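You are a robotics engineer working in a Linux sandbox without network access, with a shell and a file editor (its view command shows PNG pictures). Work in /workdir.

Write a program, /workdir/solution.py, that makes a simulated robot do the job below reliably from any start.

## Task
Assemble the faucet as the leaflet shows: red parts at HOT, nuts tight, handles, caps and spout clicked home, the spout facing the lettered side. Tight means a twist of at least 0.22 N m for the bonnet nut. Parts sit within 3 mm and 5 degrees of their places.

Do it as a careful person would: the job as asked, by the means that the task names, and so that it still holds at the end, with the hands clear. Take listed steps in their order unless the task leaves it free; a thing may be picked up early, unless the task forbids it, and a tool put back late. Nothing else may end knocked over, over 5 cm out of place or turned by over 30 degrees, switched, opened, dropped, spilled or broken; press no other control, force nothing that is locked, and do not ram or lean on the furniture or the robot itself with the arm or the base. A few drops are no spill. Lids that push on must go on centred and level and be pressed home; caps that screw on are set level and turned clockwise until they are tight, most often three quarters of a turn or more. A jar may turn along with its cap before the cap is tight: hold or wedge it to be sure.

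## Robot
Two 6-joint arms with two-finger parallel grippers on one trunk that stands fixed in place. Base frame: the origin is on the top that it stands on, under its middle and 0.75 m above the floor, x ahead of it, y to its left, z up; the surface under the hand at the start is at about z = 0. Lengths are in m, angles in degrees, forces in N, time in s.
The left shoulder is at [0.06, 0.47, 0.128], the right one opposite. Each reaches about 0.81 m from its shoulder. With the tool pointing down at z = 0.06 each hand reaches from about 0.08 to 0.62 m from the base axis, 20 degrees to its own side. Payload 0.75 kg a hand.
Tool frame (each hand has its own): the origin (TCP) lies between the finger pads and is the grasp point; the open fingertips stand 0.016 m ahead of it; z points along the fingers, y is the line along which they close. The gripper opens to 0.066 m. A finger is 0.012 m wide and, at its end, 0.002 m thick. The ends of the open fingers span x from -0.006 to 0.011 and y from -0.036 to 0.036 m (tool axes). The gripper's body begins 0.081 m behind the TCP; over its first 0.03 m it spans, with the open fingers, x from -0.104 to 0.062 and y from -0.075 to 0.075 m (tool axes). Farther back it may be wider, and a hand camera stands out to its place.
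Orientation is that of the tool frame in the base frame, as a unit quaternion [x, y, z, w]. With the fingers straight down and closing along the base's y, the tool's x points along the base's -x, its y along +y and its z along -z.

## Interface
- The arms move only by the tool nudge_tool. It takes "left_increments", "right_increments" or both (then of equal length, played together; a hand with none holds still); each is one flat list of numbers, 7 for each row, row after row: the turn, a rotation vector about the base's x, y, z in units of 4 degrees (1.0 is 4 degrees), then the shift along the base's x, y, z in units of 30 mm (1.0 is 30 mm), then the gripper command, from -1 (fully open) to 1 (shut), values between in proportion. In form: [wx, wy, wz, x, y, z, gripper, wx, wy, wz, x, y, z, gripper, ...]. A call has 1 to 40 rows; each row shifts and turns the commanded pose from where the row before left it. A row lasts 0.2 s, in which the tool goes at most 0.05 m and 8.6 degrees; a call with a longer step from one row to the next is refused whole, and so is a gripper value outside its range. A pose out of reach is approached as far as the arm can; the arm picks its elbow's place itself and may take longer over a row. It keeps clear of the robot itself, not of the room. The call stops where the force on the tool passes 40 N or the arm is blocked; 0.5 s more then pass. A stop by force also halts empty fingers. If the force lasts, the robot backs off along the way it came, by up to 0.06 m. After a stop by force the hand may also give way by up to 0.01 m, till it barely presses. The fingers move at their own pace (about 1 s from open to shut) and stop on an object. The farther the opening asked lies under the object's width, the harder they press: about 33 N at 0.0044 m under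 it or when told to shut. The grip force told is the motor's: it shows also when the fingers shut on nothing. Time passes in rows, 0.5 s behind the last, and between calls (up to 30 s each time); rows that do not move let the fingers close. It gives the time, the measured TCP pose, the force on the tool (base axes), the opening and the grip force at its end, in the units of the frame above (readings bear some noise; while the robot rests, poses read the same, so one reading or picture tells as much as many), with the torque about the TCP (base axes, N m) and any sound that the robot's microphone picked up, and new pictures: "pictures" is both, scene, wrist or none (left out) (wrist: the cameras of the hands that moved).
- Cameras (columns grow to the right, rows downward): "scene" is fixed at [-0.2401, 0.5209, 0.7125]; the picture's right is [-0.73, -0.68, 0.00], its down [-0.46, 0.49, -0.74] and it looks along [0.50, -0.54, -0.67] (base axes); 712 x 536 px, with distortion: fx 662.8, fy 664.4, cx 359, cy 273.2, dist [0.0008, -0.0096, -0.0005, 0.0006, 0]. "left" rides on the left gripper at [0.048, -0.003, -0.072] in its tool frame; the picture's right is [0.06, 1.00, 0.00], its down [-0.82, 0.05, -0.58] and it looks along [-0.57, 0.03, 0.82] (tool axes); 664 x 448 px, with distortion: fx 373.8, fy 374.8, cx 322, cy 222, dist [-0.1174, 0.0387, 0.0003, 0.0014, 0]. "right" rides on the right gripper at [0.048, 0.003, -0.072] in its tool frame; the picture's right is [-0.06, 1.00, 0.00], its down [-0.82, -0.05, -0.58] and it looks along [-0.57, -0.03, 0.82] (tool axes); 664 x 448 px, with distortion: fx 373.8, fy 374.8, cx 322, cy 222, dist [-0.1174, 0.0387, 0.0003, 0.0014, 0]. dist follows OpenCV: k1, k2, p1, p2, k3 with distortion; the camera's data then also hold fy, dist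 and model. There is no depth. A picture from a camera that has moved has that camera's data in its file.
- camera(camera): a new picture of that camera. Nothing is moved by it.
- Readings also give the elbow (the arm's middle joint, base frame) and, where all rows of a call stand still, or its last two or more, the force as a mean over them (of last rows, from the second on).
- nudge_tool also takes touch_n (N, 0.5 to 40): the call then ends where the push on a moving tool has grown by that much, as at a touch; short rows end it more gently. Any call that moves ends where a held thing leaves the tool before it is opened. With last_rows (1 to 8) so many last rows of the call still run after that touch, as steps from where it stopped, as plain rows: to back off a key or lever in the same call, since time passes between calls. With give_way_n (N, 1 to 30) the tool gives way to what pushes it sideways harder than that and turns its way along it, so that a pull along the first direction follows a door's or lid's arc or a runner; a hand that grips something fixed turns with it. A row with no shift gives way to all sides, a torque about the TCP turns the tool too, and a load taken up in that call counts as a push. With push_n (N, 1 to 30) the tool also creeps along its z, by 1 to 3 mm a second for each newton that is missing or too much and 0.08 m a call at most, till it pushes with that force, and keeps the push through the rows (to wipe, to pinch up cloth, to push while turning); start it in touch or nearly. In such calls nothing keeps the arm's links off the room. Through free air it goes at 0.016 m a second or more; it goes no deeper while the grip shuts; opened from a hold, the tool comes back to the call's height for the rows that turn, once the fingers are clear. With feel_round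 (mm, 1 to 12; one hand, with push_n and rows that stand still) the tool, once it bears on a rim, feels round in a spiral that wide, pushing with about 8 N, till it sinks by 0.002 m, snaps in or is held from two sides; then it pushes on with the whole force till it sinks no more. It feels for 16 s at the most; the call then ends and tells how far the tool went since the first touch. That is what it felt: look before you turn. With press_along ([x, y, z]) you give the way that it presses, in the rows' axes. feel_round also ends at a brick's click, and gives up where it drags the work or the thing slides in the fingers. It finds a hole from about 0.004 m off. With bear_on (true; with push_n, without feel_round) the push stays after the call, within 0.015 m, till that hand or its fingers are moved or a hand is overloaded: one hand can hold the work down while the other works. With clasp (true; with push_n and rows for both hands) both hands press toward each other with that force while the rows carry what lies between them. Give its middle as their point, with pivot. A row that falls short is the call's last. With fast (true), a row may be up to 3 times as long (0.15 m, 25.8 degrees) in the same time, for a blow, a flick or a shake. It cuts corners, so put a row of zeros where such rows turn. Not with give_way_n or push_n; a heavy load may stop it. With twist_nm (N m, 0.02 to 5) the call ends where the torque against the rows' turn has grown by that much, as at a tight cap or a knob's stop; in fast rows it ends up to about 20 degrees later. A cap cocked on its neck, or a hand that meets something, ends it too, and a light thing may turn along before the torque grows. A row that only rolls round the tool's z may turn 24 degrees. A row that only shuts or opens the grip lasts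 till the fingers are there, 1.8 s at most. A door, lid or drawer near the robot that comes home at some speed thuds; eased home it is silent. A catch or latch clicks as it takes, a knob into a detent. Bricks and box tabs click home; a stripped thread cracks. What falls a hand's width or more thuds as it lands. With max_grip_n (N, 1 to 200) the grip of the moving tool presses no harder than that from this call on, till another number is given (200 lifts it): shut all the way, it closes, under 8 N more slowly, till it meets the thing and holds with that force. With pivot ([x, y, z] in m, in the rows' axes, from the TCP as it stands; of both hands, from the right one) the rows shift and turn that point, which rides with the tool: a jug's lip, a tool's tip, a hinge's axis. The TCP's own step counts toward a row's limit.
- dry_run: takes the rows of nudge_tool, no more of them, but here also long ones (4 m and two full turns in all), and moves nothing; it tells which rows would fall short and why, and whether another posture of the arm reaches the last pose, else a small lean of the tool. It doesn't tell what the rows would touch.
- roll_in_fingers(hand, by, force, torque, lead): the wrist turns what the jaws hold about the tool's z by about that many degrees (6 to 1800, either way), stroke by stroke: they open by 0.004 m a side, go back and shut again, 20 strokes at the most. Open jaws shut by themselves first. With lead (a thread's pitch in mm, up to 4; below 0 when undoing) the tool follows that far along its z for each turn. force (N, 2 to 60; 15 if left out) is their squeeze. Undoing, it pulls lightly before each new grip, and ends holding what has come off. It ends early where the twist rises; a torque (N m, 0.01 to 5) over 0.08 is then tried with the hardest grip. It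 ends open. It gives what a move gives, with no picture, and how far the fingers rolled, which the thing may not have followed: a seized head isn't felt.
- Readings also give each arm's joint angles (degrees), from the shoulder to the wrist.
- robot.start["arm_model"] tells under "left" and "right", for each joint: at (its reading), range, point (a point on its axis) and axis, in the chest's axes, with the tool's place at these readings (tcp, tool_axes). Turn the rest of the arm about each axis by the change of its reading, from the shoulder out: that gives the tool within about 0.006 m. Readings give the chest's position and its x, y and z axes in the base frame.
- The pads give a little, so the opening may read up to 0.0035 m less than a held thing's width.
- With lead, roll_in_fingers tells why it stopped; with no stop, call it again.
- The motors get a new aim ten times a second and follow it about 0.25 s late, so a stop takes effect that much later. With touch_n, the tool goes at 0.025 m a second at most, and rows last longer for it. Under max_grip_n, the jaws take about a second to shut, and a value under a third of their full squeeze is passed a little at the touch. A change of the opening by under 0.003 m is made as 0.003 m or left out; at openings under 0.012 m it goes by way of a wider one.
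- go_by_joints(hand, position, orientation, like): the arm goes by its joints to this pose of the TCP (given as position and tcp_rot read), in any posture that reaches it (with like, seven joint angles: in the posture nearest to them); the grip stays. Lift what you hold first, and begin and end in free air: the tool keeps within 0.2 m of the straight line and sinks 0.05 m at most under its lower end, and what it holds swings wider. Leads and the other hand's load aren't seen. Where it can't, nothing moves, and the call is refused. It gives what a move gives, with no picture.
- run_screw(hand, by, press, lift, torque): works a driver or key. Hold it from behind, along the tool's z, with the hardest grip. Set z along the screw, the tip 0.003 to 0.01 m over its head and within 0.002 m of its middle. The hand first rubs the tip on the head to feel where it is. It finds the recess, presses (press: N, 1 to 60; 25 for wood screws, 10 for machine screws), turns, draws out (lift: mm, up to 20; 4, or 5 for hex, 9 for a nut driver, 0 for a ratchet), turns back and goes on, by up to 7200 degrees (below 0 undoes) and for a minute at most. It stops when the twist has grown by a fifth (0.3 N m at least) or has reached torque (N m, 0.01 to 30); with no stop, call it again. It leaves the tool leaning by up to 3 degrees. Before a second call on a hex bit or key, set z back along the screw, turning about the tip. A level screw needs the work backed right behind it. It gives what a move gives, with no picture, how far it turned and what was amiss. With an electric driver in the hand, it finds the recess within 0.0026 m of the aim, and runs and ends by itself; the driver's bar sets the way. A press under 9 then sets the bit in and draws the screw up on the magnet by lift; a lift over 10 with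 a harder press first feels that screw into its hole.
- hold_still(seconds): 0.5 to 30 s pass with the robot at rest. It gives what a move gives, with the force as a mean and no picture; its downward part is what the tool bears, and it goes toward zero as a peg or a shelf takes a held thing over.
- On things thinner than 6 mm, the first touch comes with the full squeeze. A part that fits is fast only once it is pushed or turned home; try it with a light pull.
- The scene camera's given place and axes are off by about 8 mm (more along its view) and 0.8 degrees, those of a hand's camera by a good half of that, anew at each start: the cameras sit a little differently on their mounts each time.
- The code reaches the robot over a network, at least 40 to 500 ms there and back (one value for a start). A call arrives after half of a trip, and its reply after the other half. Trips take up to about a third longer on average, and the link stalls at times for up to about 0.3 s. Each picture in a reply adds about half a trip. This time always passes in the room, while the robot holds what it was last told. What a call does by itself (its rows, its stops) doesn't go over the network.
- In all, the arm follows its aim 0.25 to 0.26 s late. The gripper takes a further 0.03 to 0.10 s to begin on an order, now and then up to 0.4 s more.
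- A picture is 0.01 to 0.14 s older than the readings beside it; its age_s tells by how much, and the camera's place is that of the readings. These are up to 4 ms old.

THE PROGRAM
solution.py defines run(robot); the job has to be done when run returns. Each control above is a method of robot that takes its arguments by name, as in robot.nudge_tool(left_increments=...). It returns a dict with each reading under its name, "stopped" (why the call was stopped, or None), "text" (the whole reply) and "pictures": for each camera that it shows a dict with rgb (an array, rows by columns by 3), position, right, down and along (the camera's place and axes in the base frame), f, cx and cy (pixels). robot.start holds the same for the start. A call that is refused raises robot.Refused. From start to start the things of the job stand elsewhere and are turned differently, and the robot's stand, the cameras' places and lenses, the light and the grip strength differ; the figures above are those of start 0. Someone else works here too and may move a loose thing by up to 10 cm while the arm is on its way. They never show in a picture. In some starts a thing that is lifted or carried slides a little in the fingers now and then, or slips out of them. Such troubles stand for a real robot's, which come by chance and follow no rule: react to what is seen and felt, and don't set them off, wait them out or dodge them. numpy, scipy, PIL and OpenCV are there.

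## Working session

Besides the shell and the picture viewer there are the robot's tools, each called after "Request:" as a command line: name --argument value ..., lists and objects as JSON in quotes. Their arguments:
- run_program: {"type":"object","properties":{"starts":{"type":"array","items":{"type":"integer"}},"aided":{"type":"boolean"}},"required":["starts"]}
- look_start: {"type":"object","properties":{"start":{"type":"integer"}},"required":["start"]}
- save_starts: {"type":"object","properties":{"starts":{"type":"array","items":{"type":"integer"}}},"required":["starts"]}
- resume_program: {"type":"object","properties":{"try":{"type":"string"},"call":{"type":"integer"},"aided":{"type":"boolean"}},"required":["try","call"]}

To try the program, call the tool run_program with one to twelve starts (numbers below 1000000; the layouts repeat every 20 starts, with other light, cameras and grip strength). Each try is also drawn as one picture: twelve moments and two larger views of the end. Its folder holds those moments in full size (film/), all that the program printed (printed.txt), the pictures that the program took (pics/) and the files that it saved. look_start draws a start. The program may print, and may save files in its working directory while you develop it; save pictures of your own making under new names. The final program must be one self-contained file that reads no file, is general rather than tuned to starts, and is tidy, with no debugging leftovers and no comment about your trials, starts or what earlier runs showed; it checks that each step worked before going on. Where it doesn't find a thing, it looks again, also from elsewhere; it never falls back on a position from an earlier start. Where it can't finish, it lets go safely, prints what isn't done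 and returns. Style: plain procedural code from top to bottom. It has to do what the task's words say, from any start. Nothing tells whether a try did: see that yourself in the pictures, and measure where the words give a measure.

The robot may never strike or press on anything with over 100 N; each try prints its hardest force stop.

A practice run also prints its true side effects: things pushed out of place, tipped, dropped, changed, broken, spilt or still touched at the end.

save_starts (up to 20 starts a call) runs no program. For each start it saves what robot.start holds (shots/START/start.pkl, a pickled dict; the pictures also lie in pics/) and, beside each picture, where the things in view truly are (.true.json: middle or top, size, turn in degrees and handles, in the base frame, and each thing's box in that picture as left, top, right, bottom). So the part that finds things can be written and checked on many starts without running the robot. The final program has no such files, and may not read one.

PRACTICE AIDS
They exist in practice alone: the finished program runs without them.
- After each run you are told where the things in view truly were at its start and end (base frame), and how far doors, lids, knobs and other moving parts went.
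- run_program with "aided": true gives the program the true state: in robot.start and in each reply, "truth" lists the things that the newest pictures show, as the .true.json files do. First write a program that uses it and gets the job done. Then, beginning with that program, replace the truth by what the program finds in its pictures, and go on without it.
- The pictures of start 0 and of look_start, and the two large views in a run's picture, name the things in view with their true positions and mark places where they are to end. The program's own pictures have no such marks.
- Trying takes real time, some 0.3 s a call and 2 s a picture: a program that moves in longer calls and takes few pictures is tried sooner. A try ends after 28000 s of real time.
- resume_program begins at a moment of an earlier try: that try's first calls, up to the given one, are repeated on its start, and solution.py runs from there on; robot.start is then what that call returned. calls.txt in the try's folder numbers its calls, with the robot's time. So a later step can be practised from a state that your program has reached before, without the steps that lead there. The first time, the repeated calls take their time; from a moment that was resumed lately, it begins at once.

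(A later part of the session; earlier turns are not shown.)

```bash
cd /workdir; ls runs | tail -15; cat runs/045_start301/printed.txt; cat runs/045_start301/calls.txt | wc -l; ls runs/045_start301/pics | wc -l; md5sum solution.py bak/final3.py
```

```text
044_start257
044_start261
044_start267
045_start300
045_start301
045_start304
045_start306
045_start308
045_start311
045_start312
045_start314
045_start315
045_start316
045_start318
045_start319
Stopped, because the handle is not where it was.
Not done: handle (cold), cap (hot), cap (cold), spout (middle).
916
428
0803a3e7068628f6e5b3c2d7c3cfd866  solution.py
0803a3e7068628f6e5b3c2d7c3cfd866  bak/final3.py
```

View /workdir/runs/045_start301/film.png

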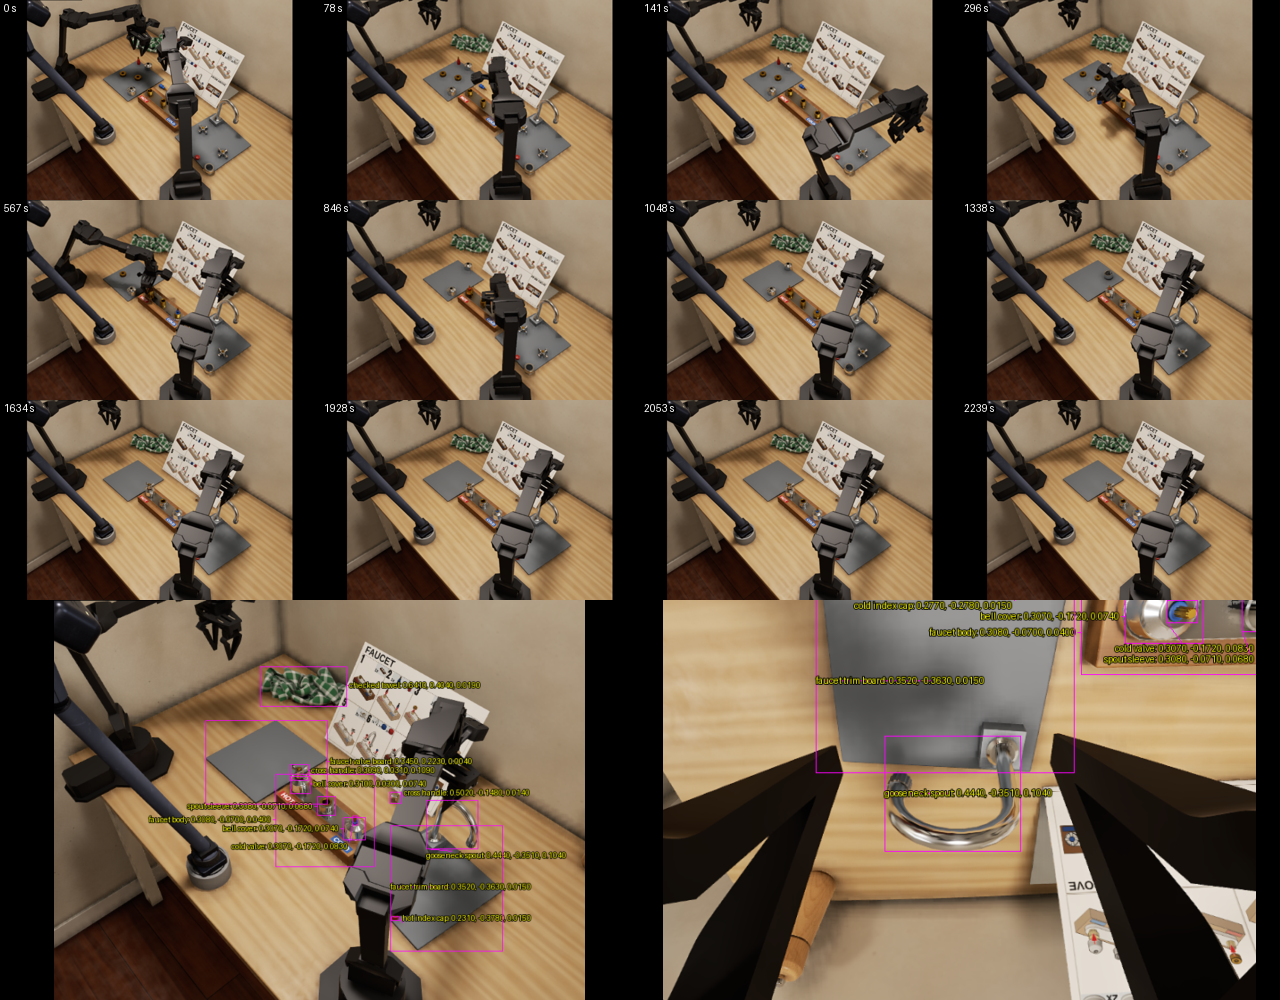

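View /workdir/runs/045_start300/film.png

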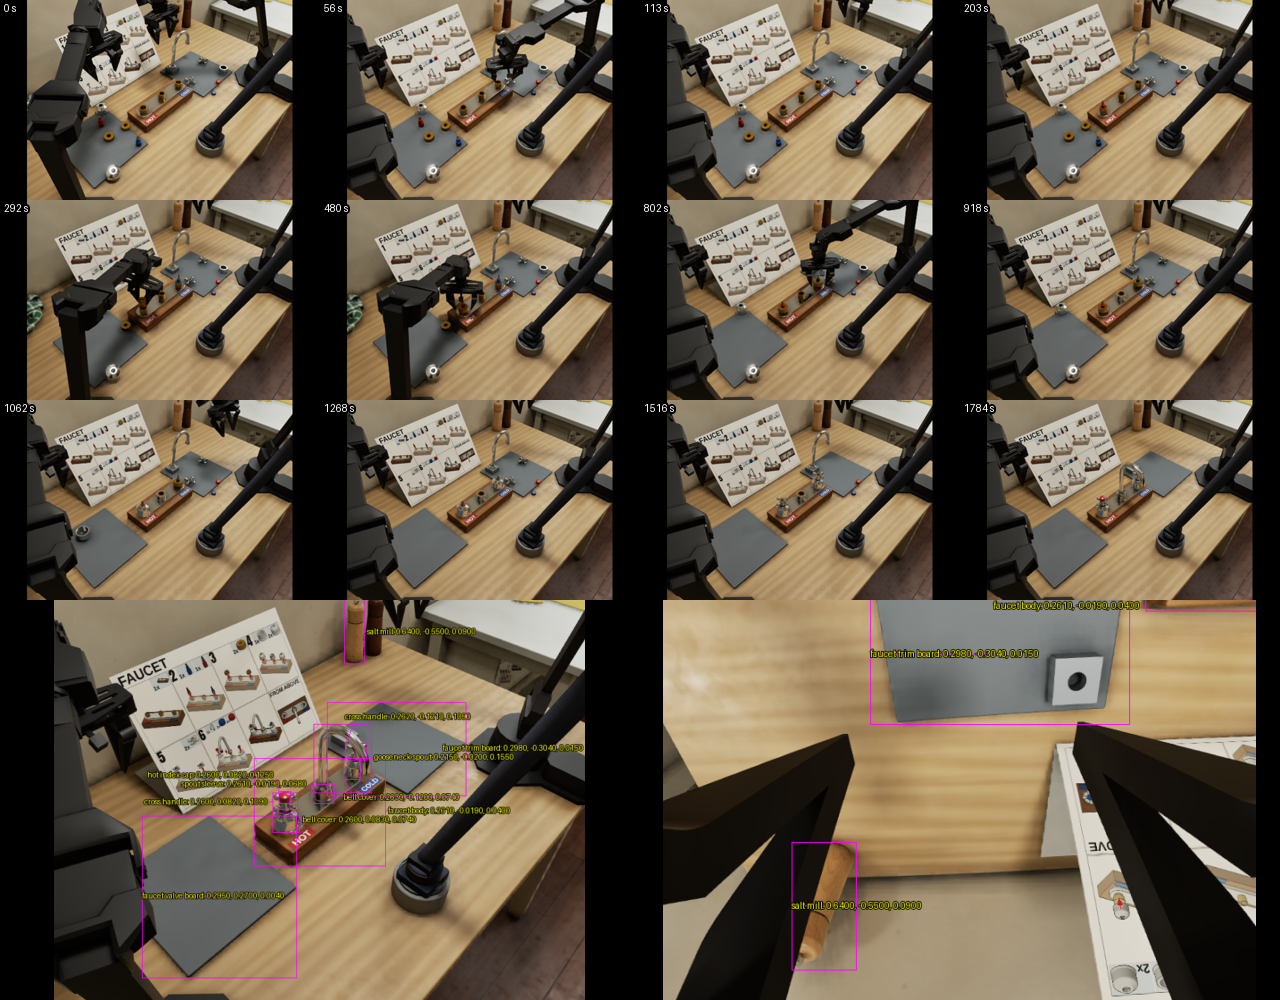

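View /workdir/runs/045_start306/film.png

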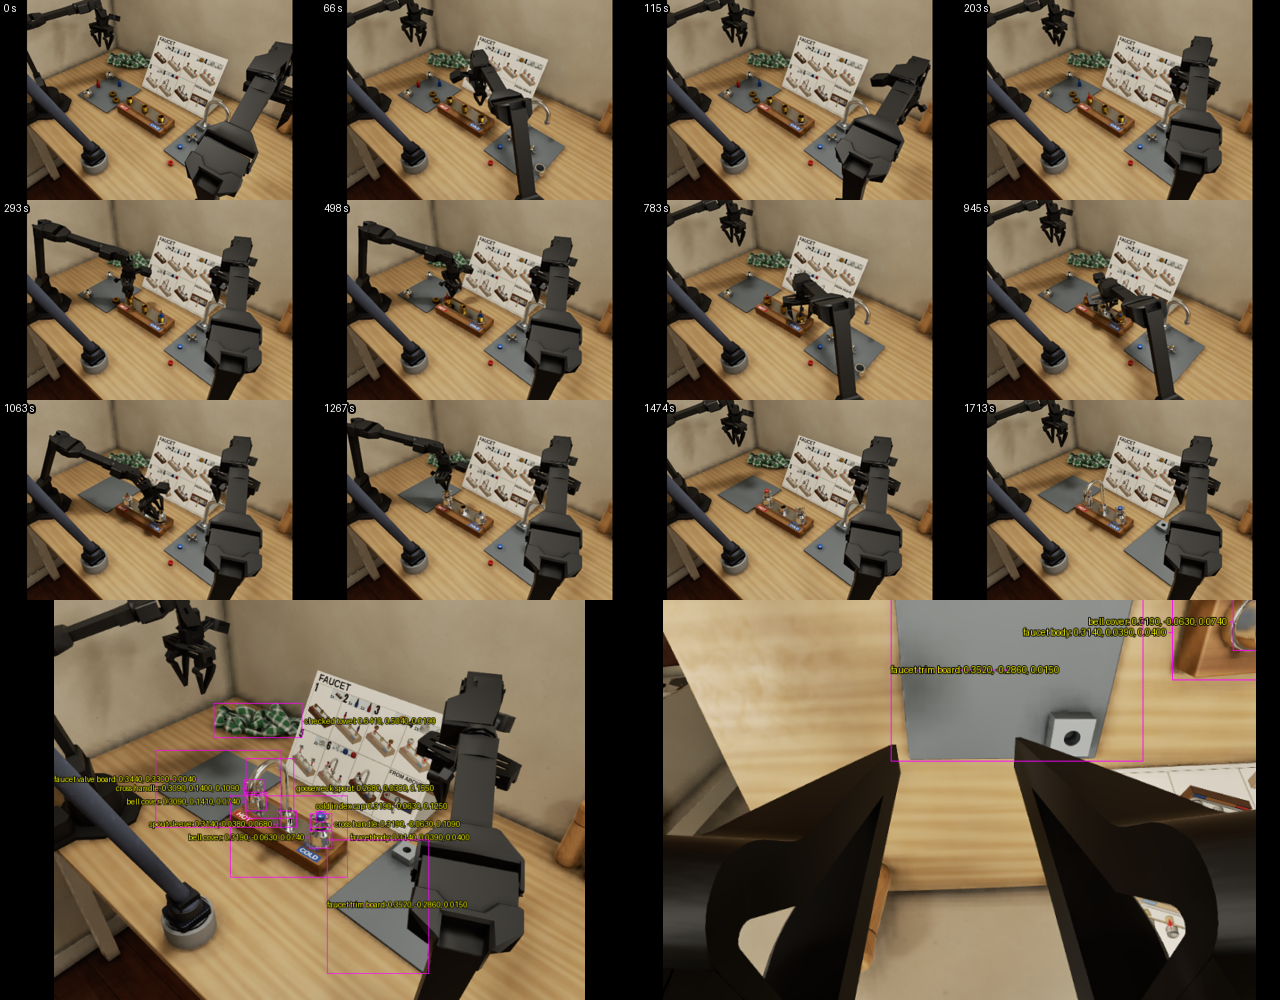

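```bash
cd /workdir; cat pm.sh; head -5 runs/045_start301/calls.txt; grep -n -i -E "thud|left the|slip|stopped" runs/045_start301/calls.txt | head -30; ls runs/045_start301/pics | tail -12; ls runs/045_start301
```

```text
#!/bin/bash
# ./pm.sh run from to cols scale
python3 - "$@" <<'PY'
import sys,glob,os,cv2,numpy as np
run,a,b,cols,sc=sys.argv[1],int(sys.argv[2]),int(sys.argv[3]),int(sys.argv[4]),float(sys.argv[5])
num=lambda f:int(os.path.basename(f).split('_')[0])
fs=[f for f in sorted(glob.glob(f'/workdir/runs/{run}/pics/*.png'),key=num) if a<=num(f)<=b]
ims=[]
for f in fs:
    im=cv2.imread(f); im=im if 'scene' in f else im[::-1,::-1]
    im=cv2.resize(im,(int(664*sc),int(448*sc)),interpolation=cv2.INTER_AREA); cv2.putText(im,os.path.basename(f)[:-4],(3,14),0,.5,(0,255,255),1); ims.append(im)
while len(ims)%cols: ims.append(ims[0]*0)
cv2.imwrite('/workdir/tmp/a.png',np.vstack([np.hstack(ims[i:i+cols]) for i in range(0,len(ims),cols)]))
PY
1 2.6 s nudge_tool
2 5.6 s nudge_tool
3 6.8 s nudge_tool
4 10.6 s nudge_tool
5 11.7 s nudge_tool
962_right.json
962_right.png
964_right.json
964_right.png
966_right.json
966_right.png
968_right.json
968_right.png
970_right.json
970_right.png
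972_right.json
972_right.png
calls.txt
film
film.png
pics
printed.txt
solution.py
```

```bash
cd /workdir; ls runs/045_start300/pics | grep png | sort -n | tail -14 | tr '\n' ' '; ls runs/045_start300/film; last=$(ls runs/045_start300/pics | grep png | sort -n | tail -1 | cut -d_ -f1); ./pm.sh 045_start300 $((10#$last-45)) $last 4 0.5
```

```text
959_right.png 979_right.png 981_right.png 983_scene.png 985_right.png 987_right.png 993_right.png 996_right.png 1030_right.png 1032_right.png 1035_right.png 1037_right.png 1053_right.png 1055_right.png 00_0s.png
01_56s.png
02_113s.png
03_203s.png
04_292s.png
05_480s.png
06_802s.png
07_918s.png
08_1062s.png
09_1268s.png
10_1516s.png
11_1784s.png
```

View /workdir/tmp/a.png

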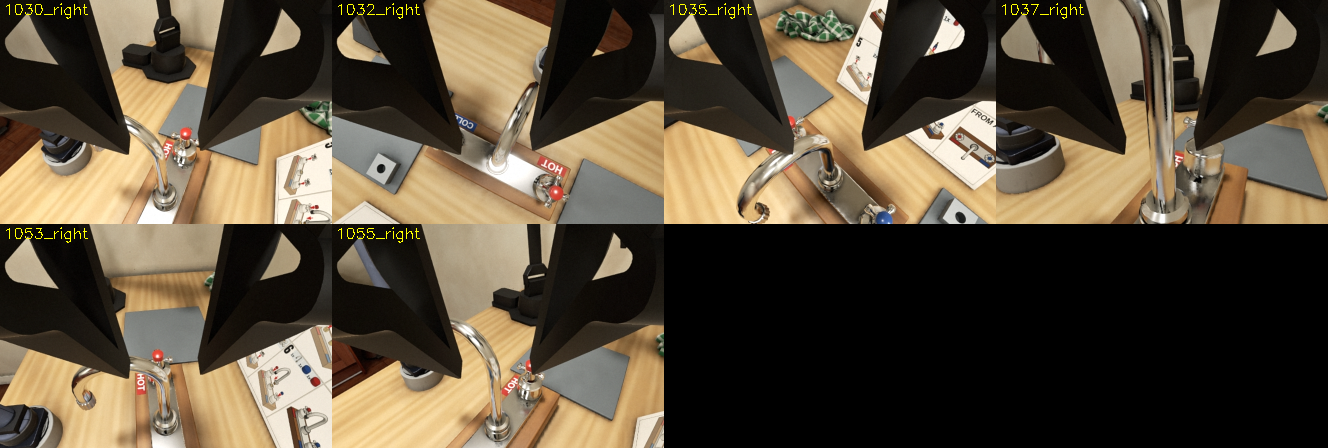

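```bash
cd /workdir; ls runs/045_start301/pics | grep png | sort -n | tail -75 | tr '\n' ' '; ./pm.sh 045_start301 735 830 6 0.36
```

```text
824_right.png 826_right.png 828_right.png 830_scene.png 832_right.png 834_right.png 836_right.png 838_right.png 840_right.png 842_right.png 844_right.png 846_right.png 848_scene.png 850_right.png 852_right.png 854_right.png 856_right.png 858_right.png 860_right.png 862_right.png 864_right.png 866_scene.png 868_right.png 870_right.png 872_right.png 874_right.png 876_right.png 878_right.png 880_right.png 882_right.png 884_scene.png 886_right.png 888_right.png 890_right.png 892_right.png 894_right.png 896_right.png 898_right.png 900_right.png 902_scene.png 904_right.png 906_right.png 908_right.png 910_right.png 912_right.png 914_right.png 916_right.png 918_right.png 920_scene.png 922_right.png 924_right.png 926_right.png 928_right.png 930_right.png 932_right.png 934_right.png 936_right.png 938_scene.png 940_right.png 942_right.png 944_right.png 946_right.png 948_right.png 950_right.png 952_right.png 954_right.png 956_scene.png 958_right.png 960_right.png 962_right.png 964_right.png 966_right.png 968_right.png 970_right.png 972_right.png 
```

View /workdir/tmp/a.png

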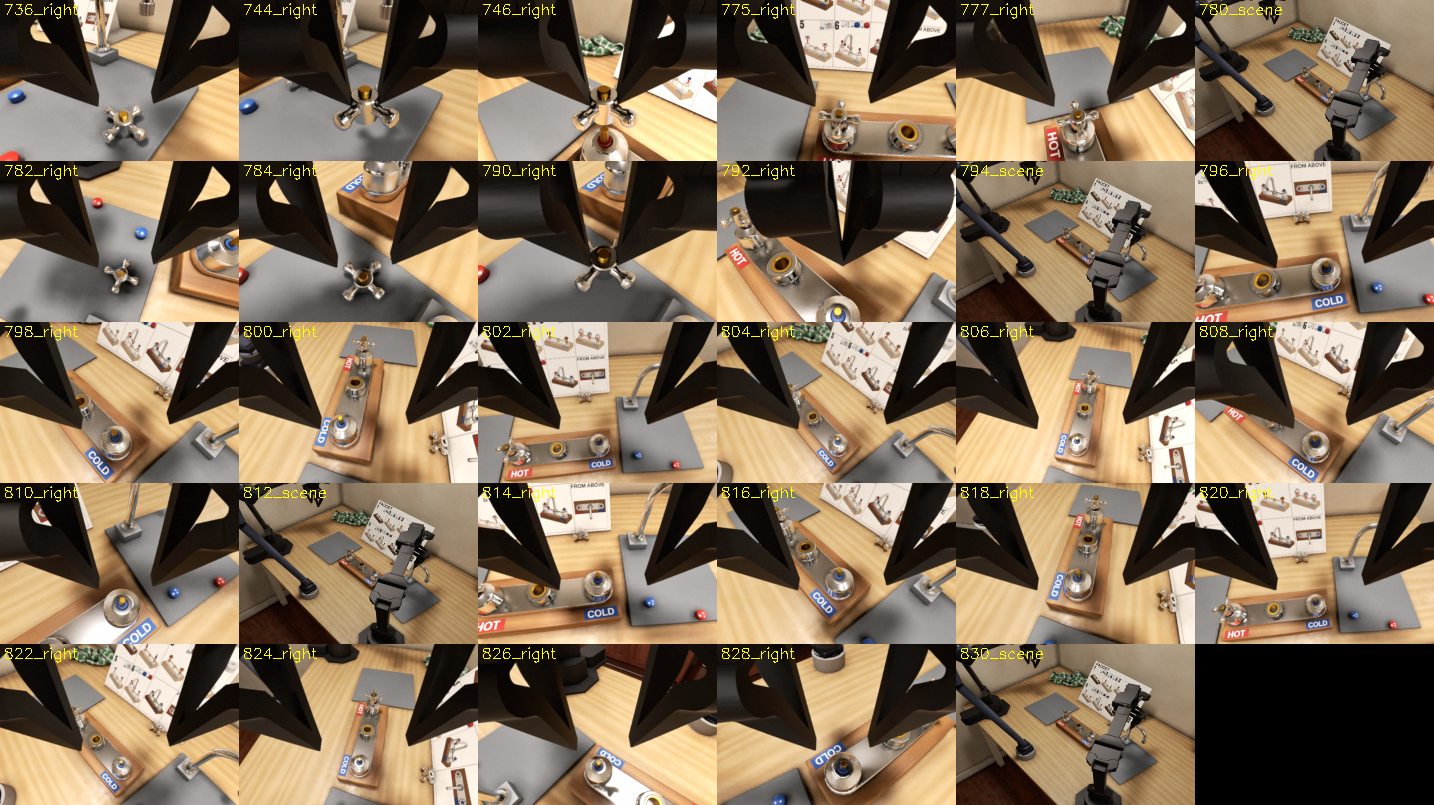

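```bash
cd /workdir; cat src/90_main.py
```

```text
# ---------------------------------------------------------------- the job

STEPS = [("valve", "red", "hot"), ("valve", "blue", "cold"), ("nut", None, "hot"), ("nut", None, "cold"),
         ("sleeve", None, "middle"), ("bell", None, "hot"), ("bell", None, "cold"), ("handle", None, "hot"),
         ("handle", None, "cold"), ("cap", "red", "hot"), ("cap", "blue", "cold"), ("spout", None, "middle")]
NEAR = ((-0.11, 0.28, 0), (0.03, 0.28, 0), (0.16, 0.26, 0), (0.03, 0.13, -90), (0.03, 0.27, -90), (0.02, 0.41, -90))
WIDE = ((-0.12, 0.05, 0), (0.1, 0.05, 0), (-0.12, 0.12, -90), (0.14, 0.12, -90), (0.17, 0.3, -60), (0.1, 0.46, 0), (0.1, 0.44, 60))


def survey(targets):
    """Pictures of the table from above; each target is x, y and yaw in the body's frame, mirrored for the right hand."""
    views = []
    for hand in HANDS:
        park(other_hand(hand))
        S.arm[hand].opening = OPEN
        views += [look_at(hand, apply(S.body, [x, y * SIDE[hand], 0]), yaw * SIDE[hand], 0.36) for x, y, yaw in targets]
    return [view for view in views if view is not None]


def first_look():
    """Calibrate, and find the boards, the leaflet and the parts."""
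    calibrate()
    S.scenery = [solid(S.body @ pose([0, 0, 0.11]), [0.5, 0.6, 0.11]), solid(S.body @ pose([0.4, 0, 0.14]), [0.18, 0.4, 0.14])]
    views = survey(NEAR)
    for view in views:
        calibrate_body(place_camera(view))
    refine_calibration()
    views = [place_camera(view) for view in views]
    if not find_scenery(views) and not find_scenery(views + survey(WIDE)):
        raise Trouble("the boards and the leaflet are not to be seen")
    find_parts(views)
    say(calib_str()); say("missing", missing())  #dev
    search_far()


def look_round(point):
    """Pictures of a place from three sides."""
    hand = "left" if point[1] > 0 else "right"
    park(other_hand(hand))
    S.arm[hand].opening = OPEN
    bearing = heading(point - S.arm[hand].points[1])
    return [view for view in (look_at(hand, point, bearing + turn, 0.3) for turn in (-55, 0, 55)) if view is not None]


def examine(point, near, radius):
    """Look at a place for missing parts that lie within this radius of any of the near points."""
    views = look_round(point)
    places = [place for place in odd_places(views) if np.linalg.norm(near - place[1], axis=1).min() < radius]
    fits = fits_at(places, (True, False)) + spout_fits(views)
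    for part in fits:
        part.strayed = True
    say("examine", (point * 1e3).round(), [(name_of(f), round(f.score, 2), round(f.share, 2), (middle(f) * 1e3).round(), round(angle(f.pose[:3, 2], UP)), pose_truth(f)) for f in fits[:3]])  #dev
    for view in views: shot("examine", view, [outline(view, f.kind, f.colour, f.pose) for f in fits[:1]])  #dev
    adopt(fits, 0.5)


def examine_boss(kind, colour, boss):
    """Look whether a falling part has caught on its boss."""
    home = seat_pose(kind, boss)
    views = look_round(home[:3, 3] + 0.02 * UP)
    if views and any(see_body(view) for view in views):
        rolls = [spin(UP, yaw) for yaw in range(0, 360, 10)] if kind == "spout" else attitudes(kind, True)
        poses = [seat_pose(kind, boss) @ pose(height * MM * UP, R)
                 for height in range(0, int(WAY_IN[kind][0]) + 5, 4) for R in rolls]
        ranked = scan(views, lambda eye: part_edges(kind, colour, eye), poses, square_grid(0.009, 0.003), 2)
        part = best_fit(kind, colour, leading(ranked, 5), views, (8, 6, 4, 3, 3, 2))
        say("on boss", name_of(part), round(part.share, 2), dpose(home, part.pose), pose_truth(part))  #dev
        for view in views: shot("boss", view, [outline(view, kind, colour, part.pose)])  #dev
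        S.parts += [part] * bool(part.share > SURE[kind])


def search_near(kind, colour, boss):
    """Look for lost parts where the table has changed, round the place where one was last seen, and on the boss."""
    changes, done, last = changed_places(), [], S.last_seen * [1, 1, 0]
    say("changes", (np.array(changes) * 1e3).round().tolist())  #dev
    for point in changes:
        if len(done) < 5 and missing() and all(np.linalg.norm(point - other) > 0.07 for other in done):
            examine(point, np.array(changes), 0.045)
            done.append(point)
    if missing():
        examine(last, last[None], 0.13)
    if (kind, colour) in missing() and np.linalg.norm((seat_pose(kind, boss)[:3, 3] - last)[:2]) < 0.07:
        examine_boss(kind, colour, boss)
    S.last_seen = None


def search_far():
    """Look over the whole table for the missing parts, and closely at whatever may be one."""
    for targets in (NEAR, WIDE):
        if missing():
            views = survey(targets)
            for guess in sorted(fits_at(odd_places(views), (True, False)) + spout_fits(views), key=likelihood)[:-6:-1]:
                if guess.score > 0.35 and (guess.kind, guess.colour) in missing():
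                    examine(middle(guess), middle(guess)[None], 0.035)
    say("after search missing", missing())  #dev


def locate(kind, colour, boss):
    """The loose parts of this kind; what has gone astray is looked for first."""
    if S.last_seen is not None:
        search_near(kind, colour, boss)
    for _ in range(3):
        if not loose(kind, colour):
            search_far()
        if loose(kind, colour):
            return loose(kind, colour)
        S.phantoms = []
    raise Hopeless("no %s is to be seen" % kind)


def loose(kind, colour):
    return [part for part in S.parts if (part.kind, part.colour, part.boss) == (kind, colour, None)]


def next_move(parts, boss):
    """The best move for one of these parts; if all are hemmed in, one that takes a neighbour out of the way.

    Where that is no help either, the part is raked into the open and then has to be looked for again."""
    neighbours = [other for other in S.parts if other.boss is None and other.kind != "spout"
                  and 0 < min(np.linalg.norm(middle(other) - middle(part)) for part in parts) < 0.085]
    neighbours.sort(key=lambda other: min(np.linalg.norm(middle(other) - middle(part)) for part in parts))
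    for group, goal in [(parts, boss)] + [([other], None) for other in neighbours]:
        moves = [move for move in (plan(part, goal) for part in group) if move is not None]
        if moves:
            return min(moves, key=lambda move: move.cost)
    attempt(rake, parts[0])
    for part in parts:
        forget(part, doubted=True)
    raise Trouble("no hand can take the %s as it lies" % name_of(parts[0]))


def fetch(kind, colour, boss):
    """Get a part into a hand that can mount it, putting it down and taking it anew as often as that needs.

    Gives the hand and the place to seat it in; a spout may be seated askew, to be turned afterwards."""
    leeway = 1.0
    for tries in range(12):
        move = next_move(locate(kind, colour, boss), boss)
        part = move.part
        say("PLAN", name_of(part), boss, move.hand, round(move.cost, 1), "tilt", round(angle((part.pose @ move.grasp)[:3, 2], -UP)), "at", (part.pose[:3, 3] * 1e3).round(), "to", None if move.stop is None else (move.stop[:3, 3] * 1e3).round())  #dev
        if not approach(part, move, leeway):
            leeway = min(leeway + 0.7, 3.0)
            continue
        leeway = 1.0
        take(part, move)
        if move.stop is None:
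            return move.hand, shifted(seat_pose(kind, boss), 0.005 * (kind == "nut") * UP)
        if kind == "spout" and move.stop[2, 2] > 0.9:
            return move.hand, move.stop
        put_down(move.hand, move.stop)
        S.spoilt += S.attempt * (tries > 2)
    raise Trouble("the %s cannot be brought to hand" % kind)


def note_table():
    """Keep a picture of the table, so that what moves later can be told."""
    S.before = scene_view()


def mount(kind, colour, boss):
    """Do one step of the leaflet, or what is left of it, and check it.

    A spout cannot be turned once it has clicked, so one that is held askew or at a slant is seated lightly first."""
    part = next((part for part in S.parts if (part.kind, part.boss) == (kind, boss)), None)
    if part is None:
        hand, place = fetch(kind, colour, boss)
        part = S.arm[hand].held
        square = angle(place[:3, 0], seat_pose(kind, boss)[:3, 0]) < 1 and angle(S.arm[hand].grip[:3, 2], -UP) < 28
        seat(hand, place, CLICKS.get(kind, 6) if square or kind != "spout" else 6)
        part.boss = boss
    if kind == "nut":
        tighten(part)
    height, lean, turn = measure(part)
    if kind in ("handle", "cap") and not part.clicked and height < 0.007 and abs(turn) < 4:
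        press(part)
        height, lean, turn = measure(part)
    for _ in range(6 * (kind == "spout")):
        if height < 0.012 and not part.clicked:
            swivel(part)
            height, lean, turn = measure(part)
    if kind == "spout" and part.clicked and abs(turn) > 5:
        raise Hopeless("the spout has clicked home %.0f degrees askew" % abs(turn))
    say("RESULT", name_of(part), boss, part.clicked, round(height * 1e3, 1), round(lean, 1), round(turn, 1))  #dev
    if not part.clicked and (height > 0.0025 or lean > 4.5 or kind in CLICKS):
        for _ in range(2 * (kind == "nut")):
            roll(part, max(height / MM, 3), -1)
        part.boss = None
        raise Trouble("the %s does not sit right" % name_of(part))
    part.done = True


def put_away(hand):
    """Leave the held part where it can be taken anew: the spout in its boss, any other on the table."""
    part = S.arm[hand].held
    if part.kind == "spout":
        seat(hand, best_turn(hand, [seat_pose("spout", "middle") @ pose([0, 0, 0], spin(UP, yaw)) for yaw in range(0, 360, 15)]), 6)
    else:
        places = [pose(point) for point in spots(part, 6) + roomy_spots(part, 6)]
        set_down(hand, best_turn(hand, places + lying(part), True), 0.03)
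        forget(part)


def lay_flat(hand):
    """Lay the held part on the table as flat as the arm can hold it."""
    arm = S.arm[hand]
    part, centre = arm.held, part_balls(arm.held.kind)[:, :3].mean(0)
    leans = [facing(0, pitch) @ spin([1, 0, 0], roll) @ arm.grip[:3, :3]
             for pitch in range(-50, 51, 10) for roll in range(-40, 41, 20)]
    for place in sorted(laid(part, leans), key=lambda T: apply(T, centre)[2]):
        if grasp_costs(hand, part, place, place @ inverse(arm.grip)) < 12:
            S.attempt = [(hand, place @ inverse(arm.grip))]
            set_down(hand, place, 0.03)
            forget(part)
            return


def release(hand):
    """Lower the held part where it is until it touches, and let go."""
    part = S.arm[hand].held
    while not glide(hand, shifted(tool_pose(hand), -0.03 * UP), 0.004, contact=True, touch_n=4)["stopped"]:
        if tool_pose(hand)[2, 3] < 0.03:
            break
    let_go(hand)
    forget(part)


def attempt(action, *arguments):
    """Try an action; gives the trouble that it ran into, if any, be it a refusal or a fit with nothing to go on."""
    try:
        action(*arguments)
    except (Trouble, S.robot.Refused, ValueError, IndexError, cv2.error) as trouble:
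        say("TROUBLE", trouble, where())  #dev
        S.spoilt, S.attempt = S.spoilt + S.attempt, []
        return trouble
    return None


def get_clear(hand):
    """Bring the hand into free air if it is close to anything."""
    if clearance(hand, S.arm[hand].q, obstacles(hand)) < 0.01:
        relax(hand)
        draw_back(hand)


def recover():
    """After trouble: bring the hands into free air, and set down what they still hold."""
    for hand, arm in S.arm.items():
        attempt(get_clear, hand)
        for way in (put_away, put_away, lay_flat, lay_flat, release):
            if arm.held is not None:
                arm.held.pose = tool_pose(hand) @ arm.grip
                attempt(way, hand)
                attempt(get_clear, hand)
        arm.opening = OPEN if arm.held is None else 0.0


def insist(action, *arguments):
    """Try an action until it works, recovering in between; gives the last trouble if it never does."""
    S.spoilt = []
    for _ in range(11):
        trouble = attempt(action, *arguments)
        if trouble is not None:
            recover()
        if trouble is None or isinstance(trouble, Hopeless) or any(arm.held for arm in S.arm.values()):
            break
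    return trouble


def clear_away():
    """Leave both hands well away from the work."""
    for hand in HANDS:
        S.arm[hand].opening = OPEN if S.arm[hand].held is None else 0.0
        park(hand)


def undone():
    """The steps of the leaflet that are still to be done."""
    done = [(part.kind, part.colour, part.boss) for part in S.parts if part.done]
    return [step for step in STEPS if step not in done]


def run(robot):
    begin(robot)
    trouble = insist(first_look)
    checkpoint("found")  #dev
    work(trouble)  #dev
def work(trouble=None):  #dev
    for _ in range(2 * len(STEPS)):
        if undone() and trouble is None:
            trouble = insist(note_table) or insist(mount, *undone()[0])
            checkpoint("step%d" % (len(STEPS) - len(undone())) + "x" * (trouble is not None))  #dev
    if undone():
        print("Stopped, because %s." % (trouble or "parts keep coming loose"))
        print("Not done: %s." % ", ".join("%s (%s)" % (kind, boss) for kind, _, boss in undone()))
    insist(clear_away)
    say("END", len(undone()))  #dev
```

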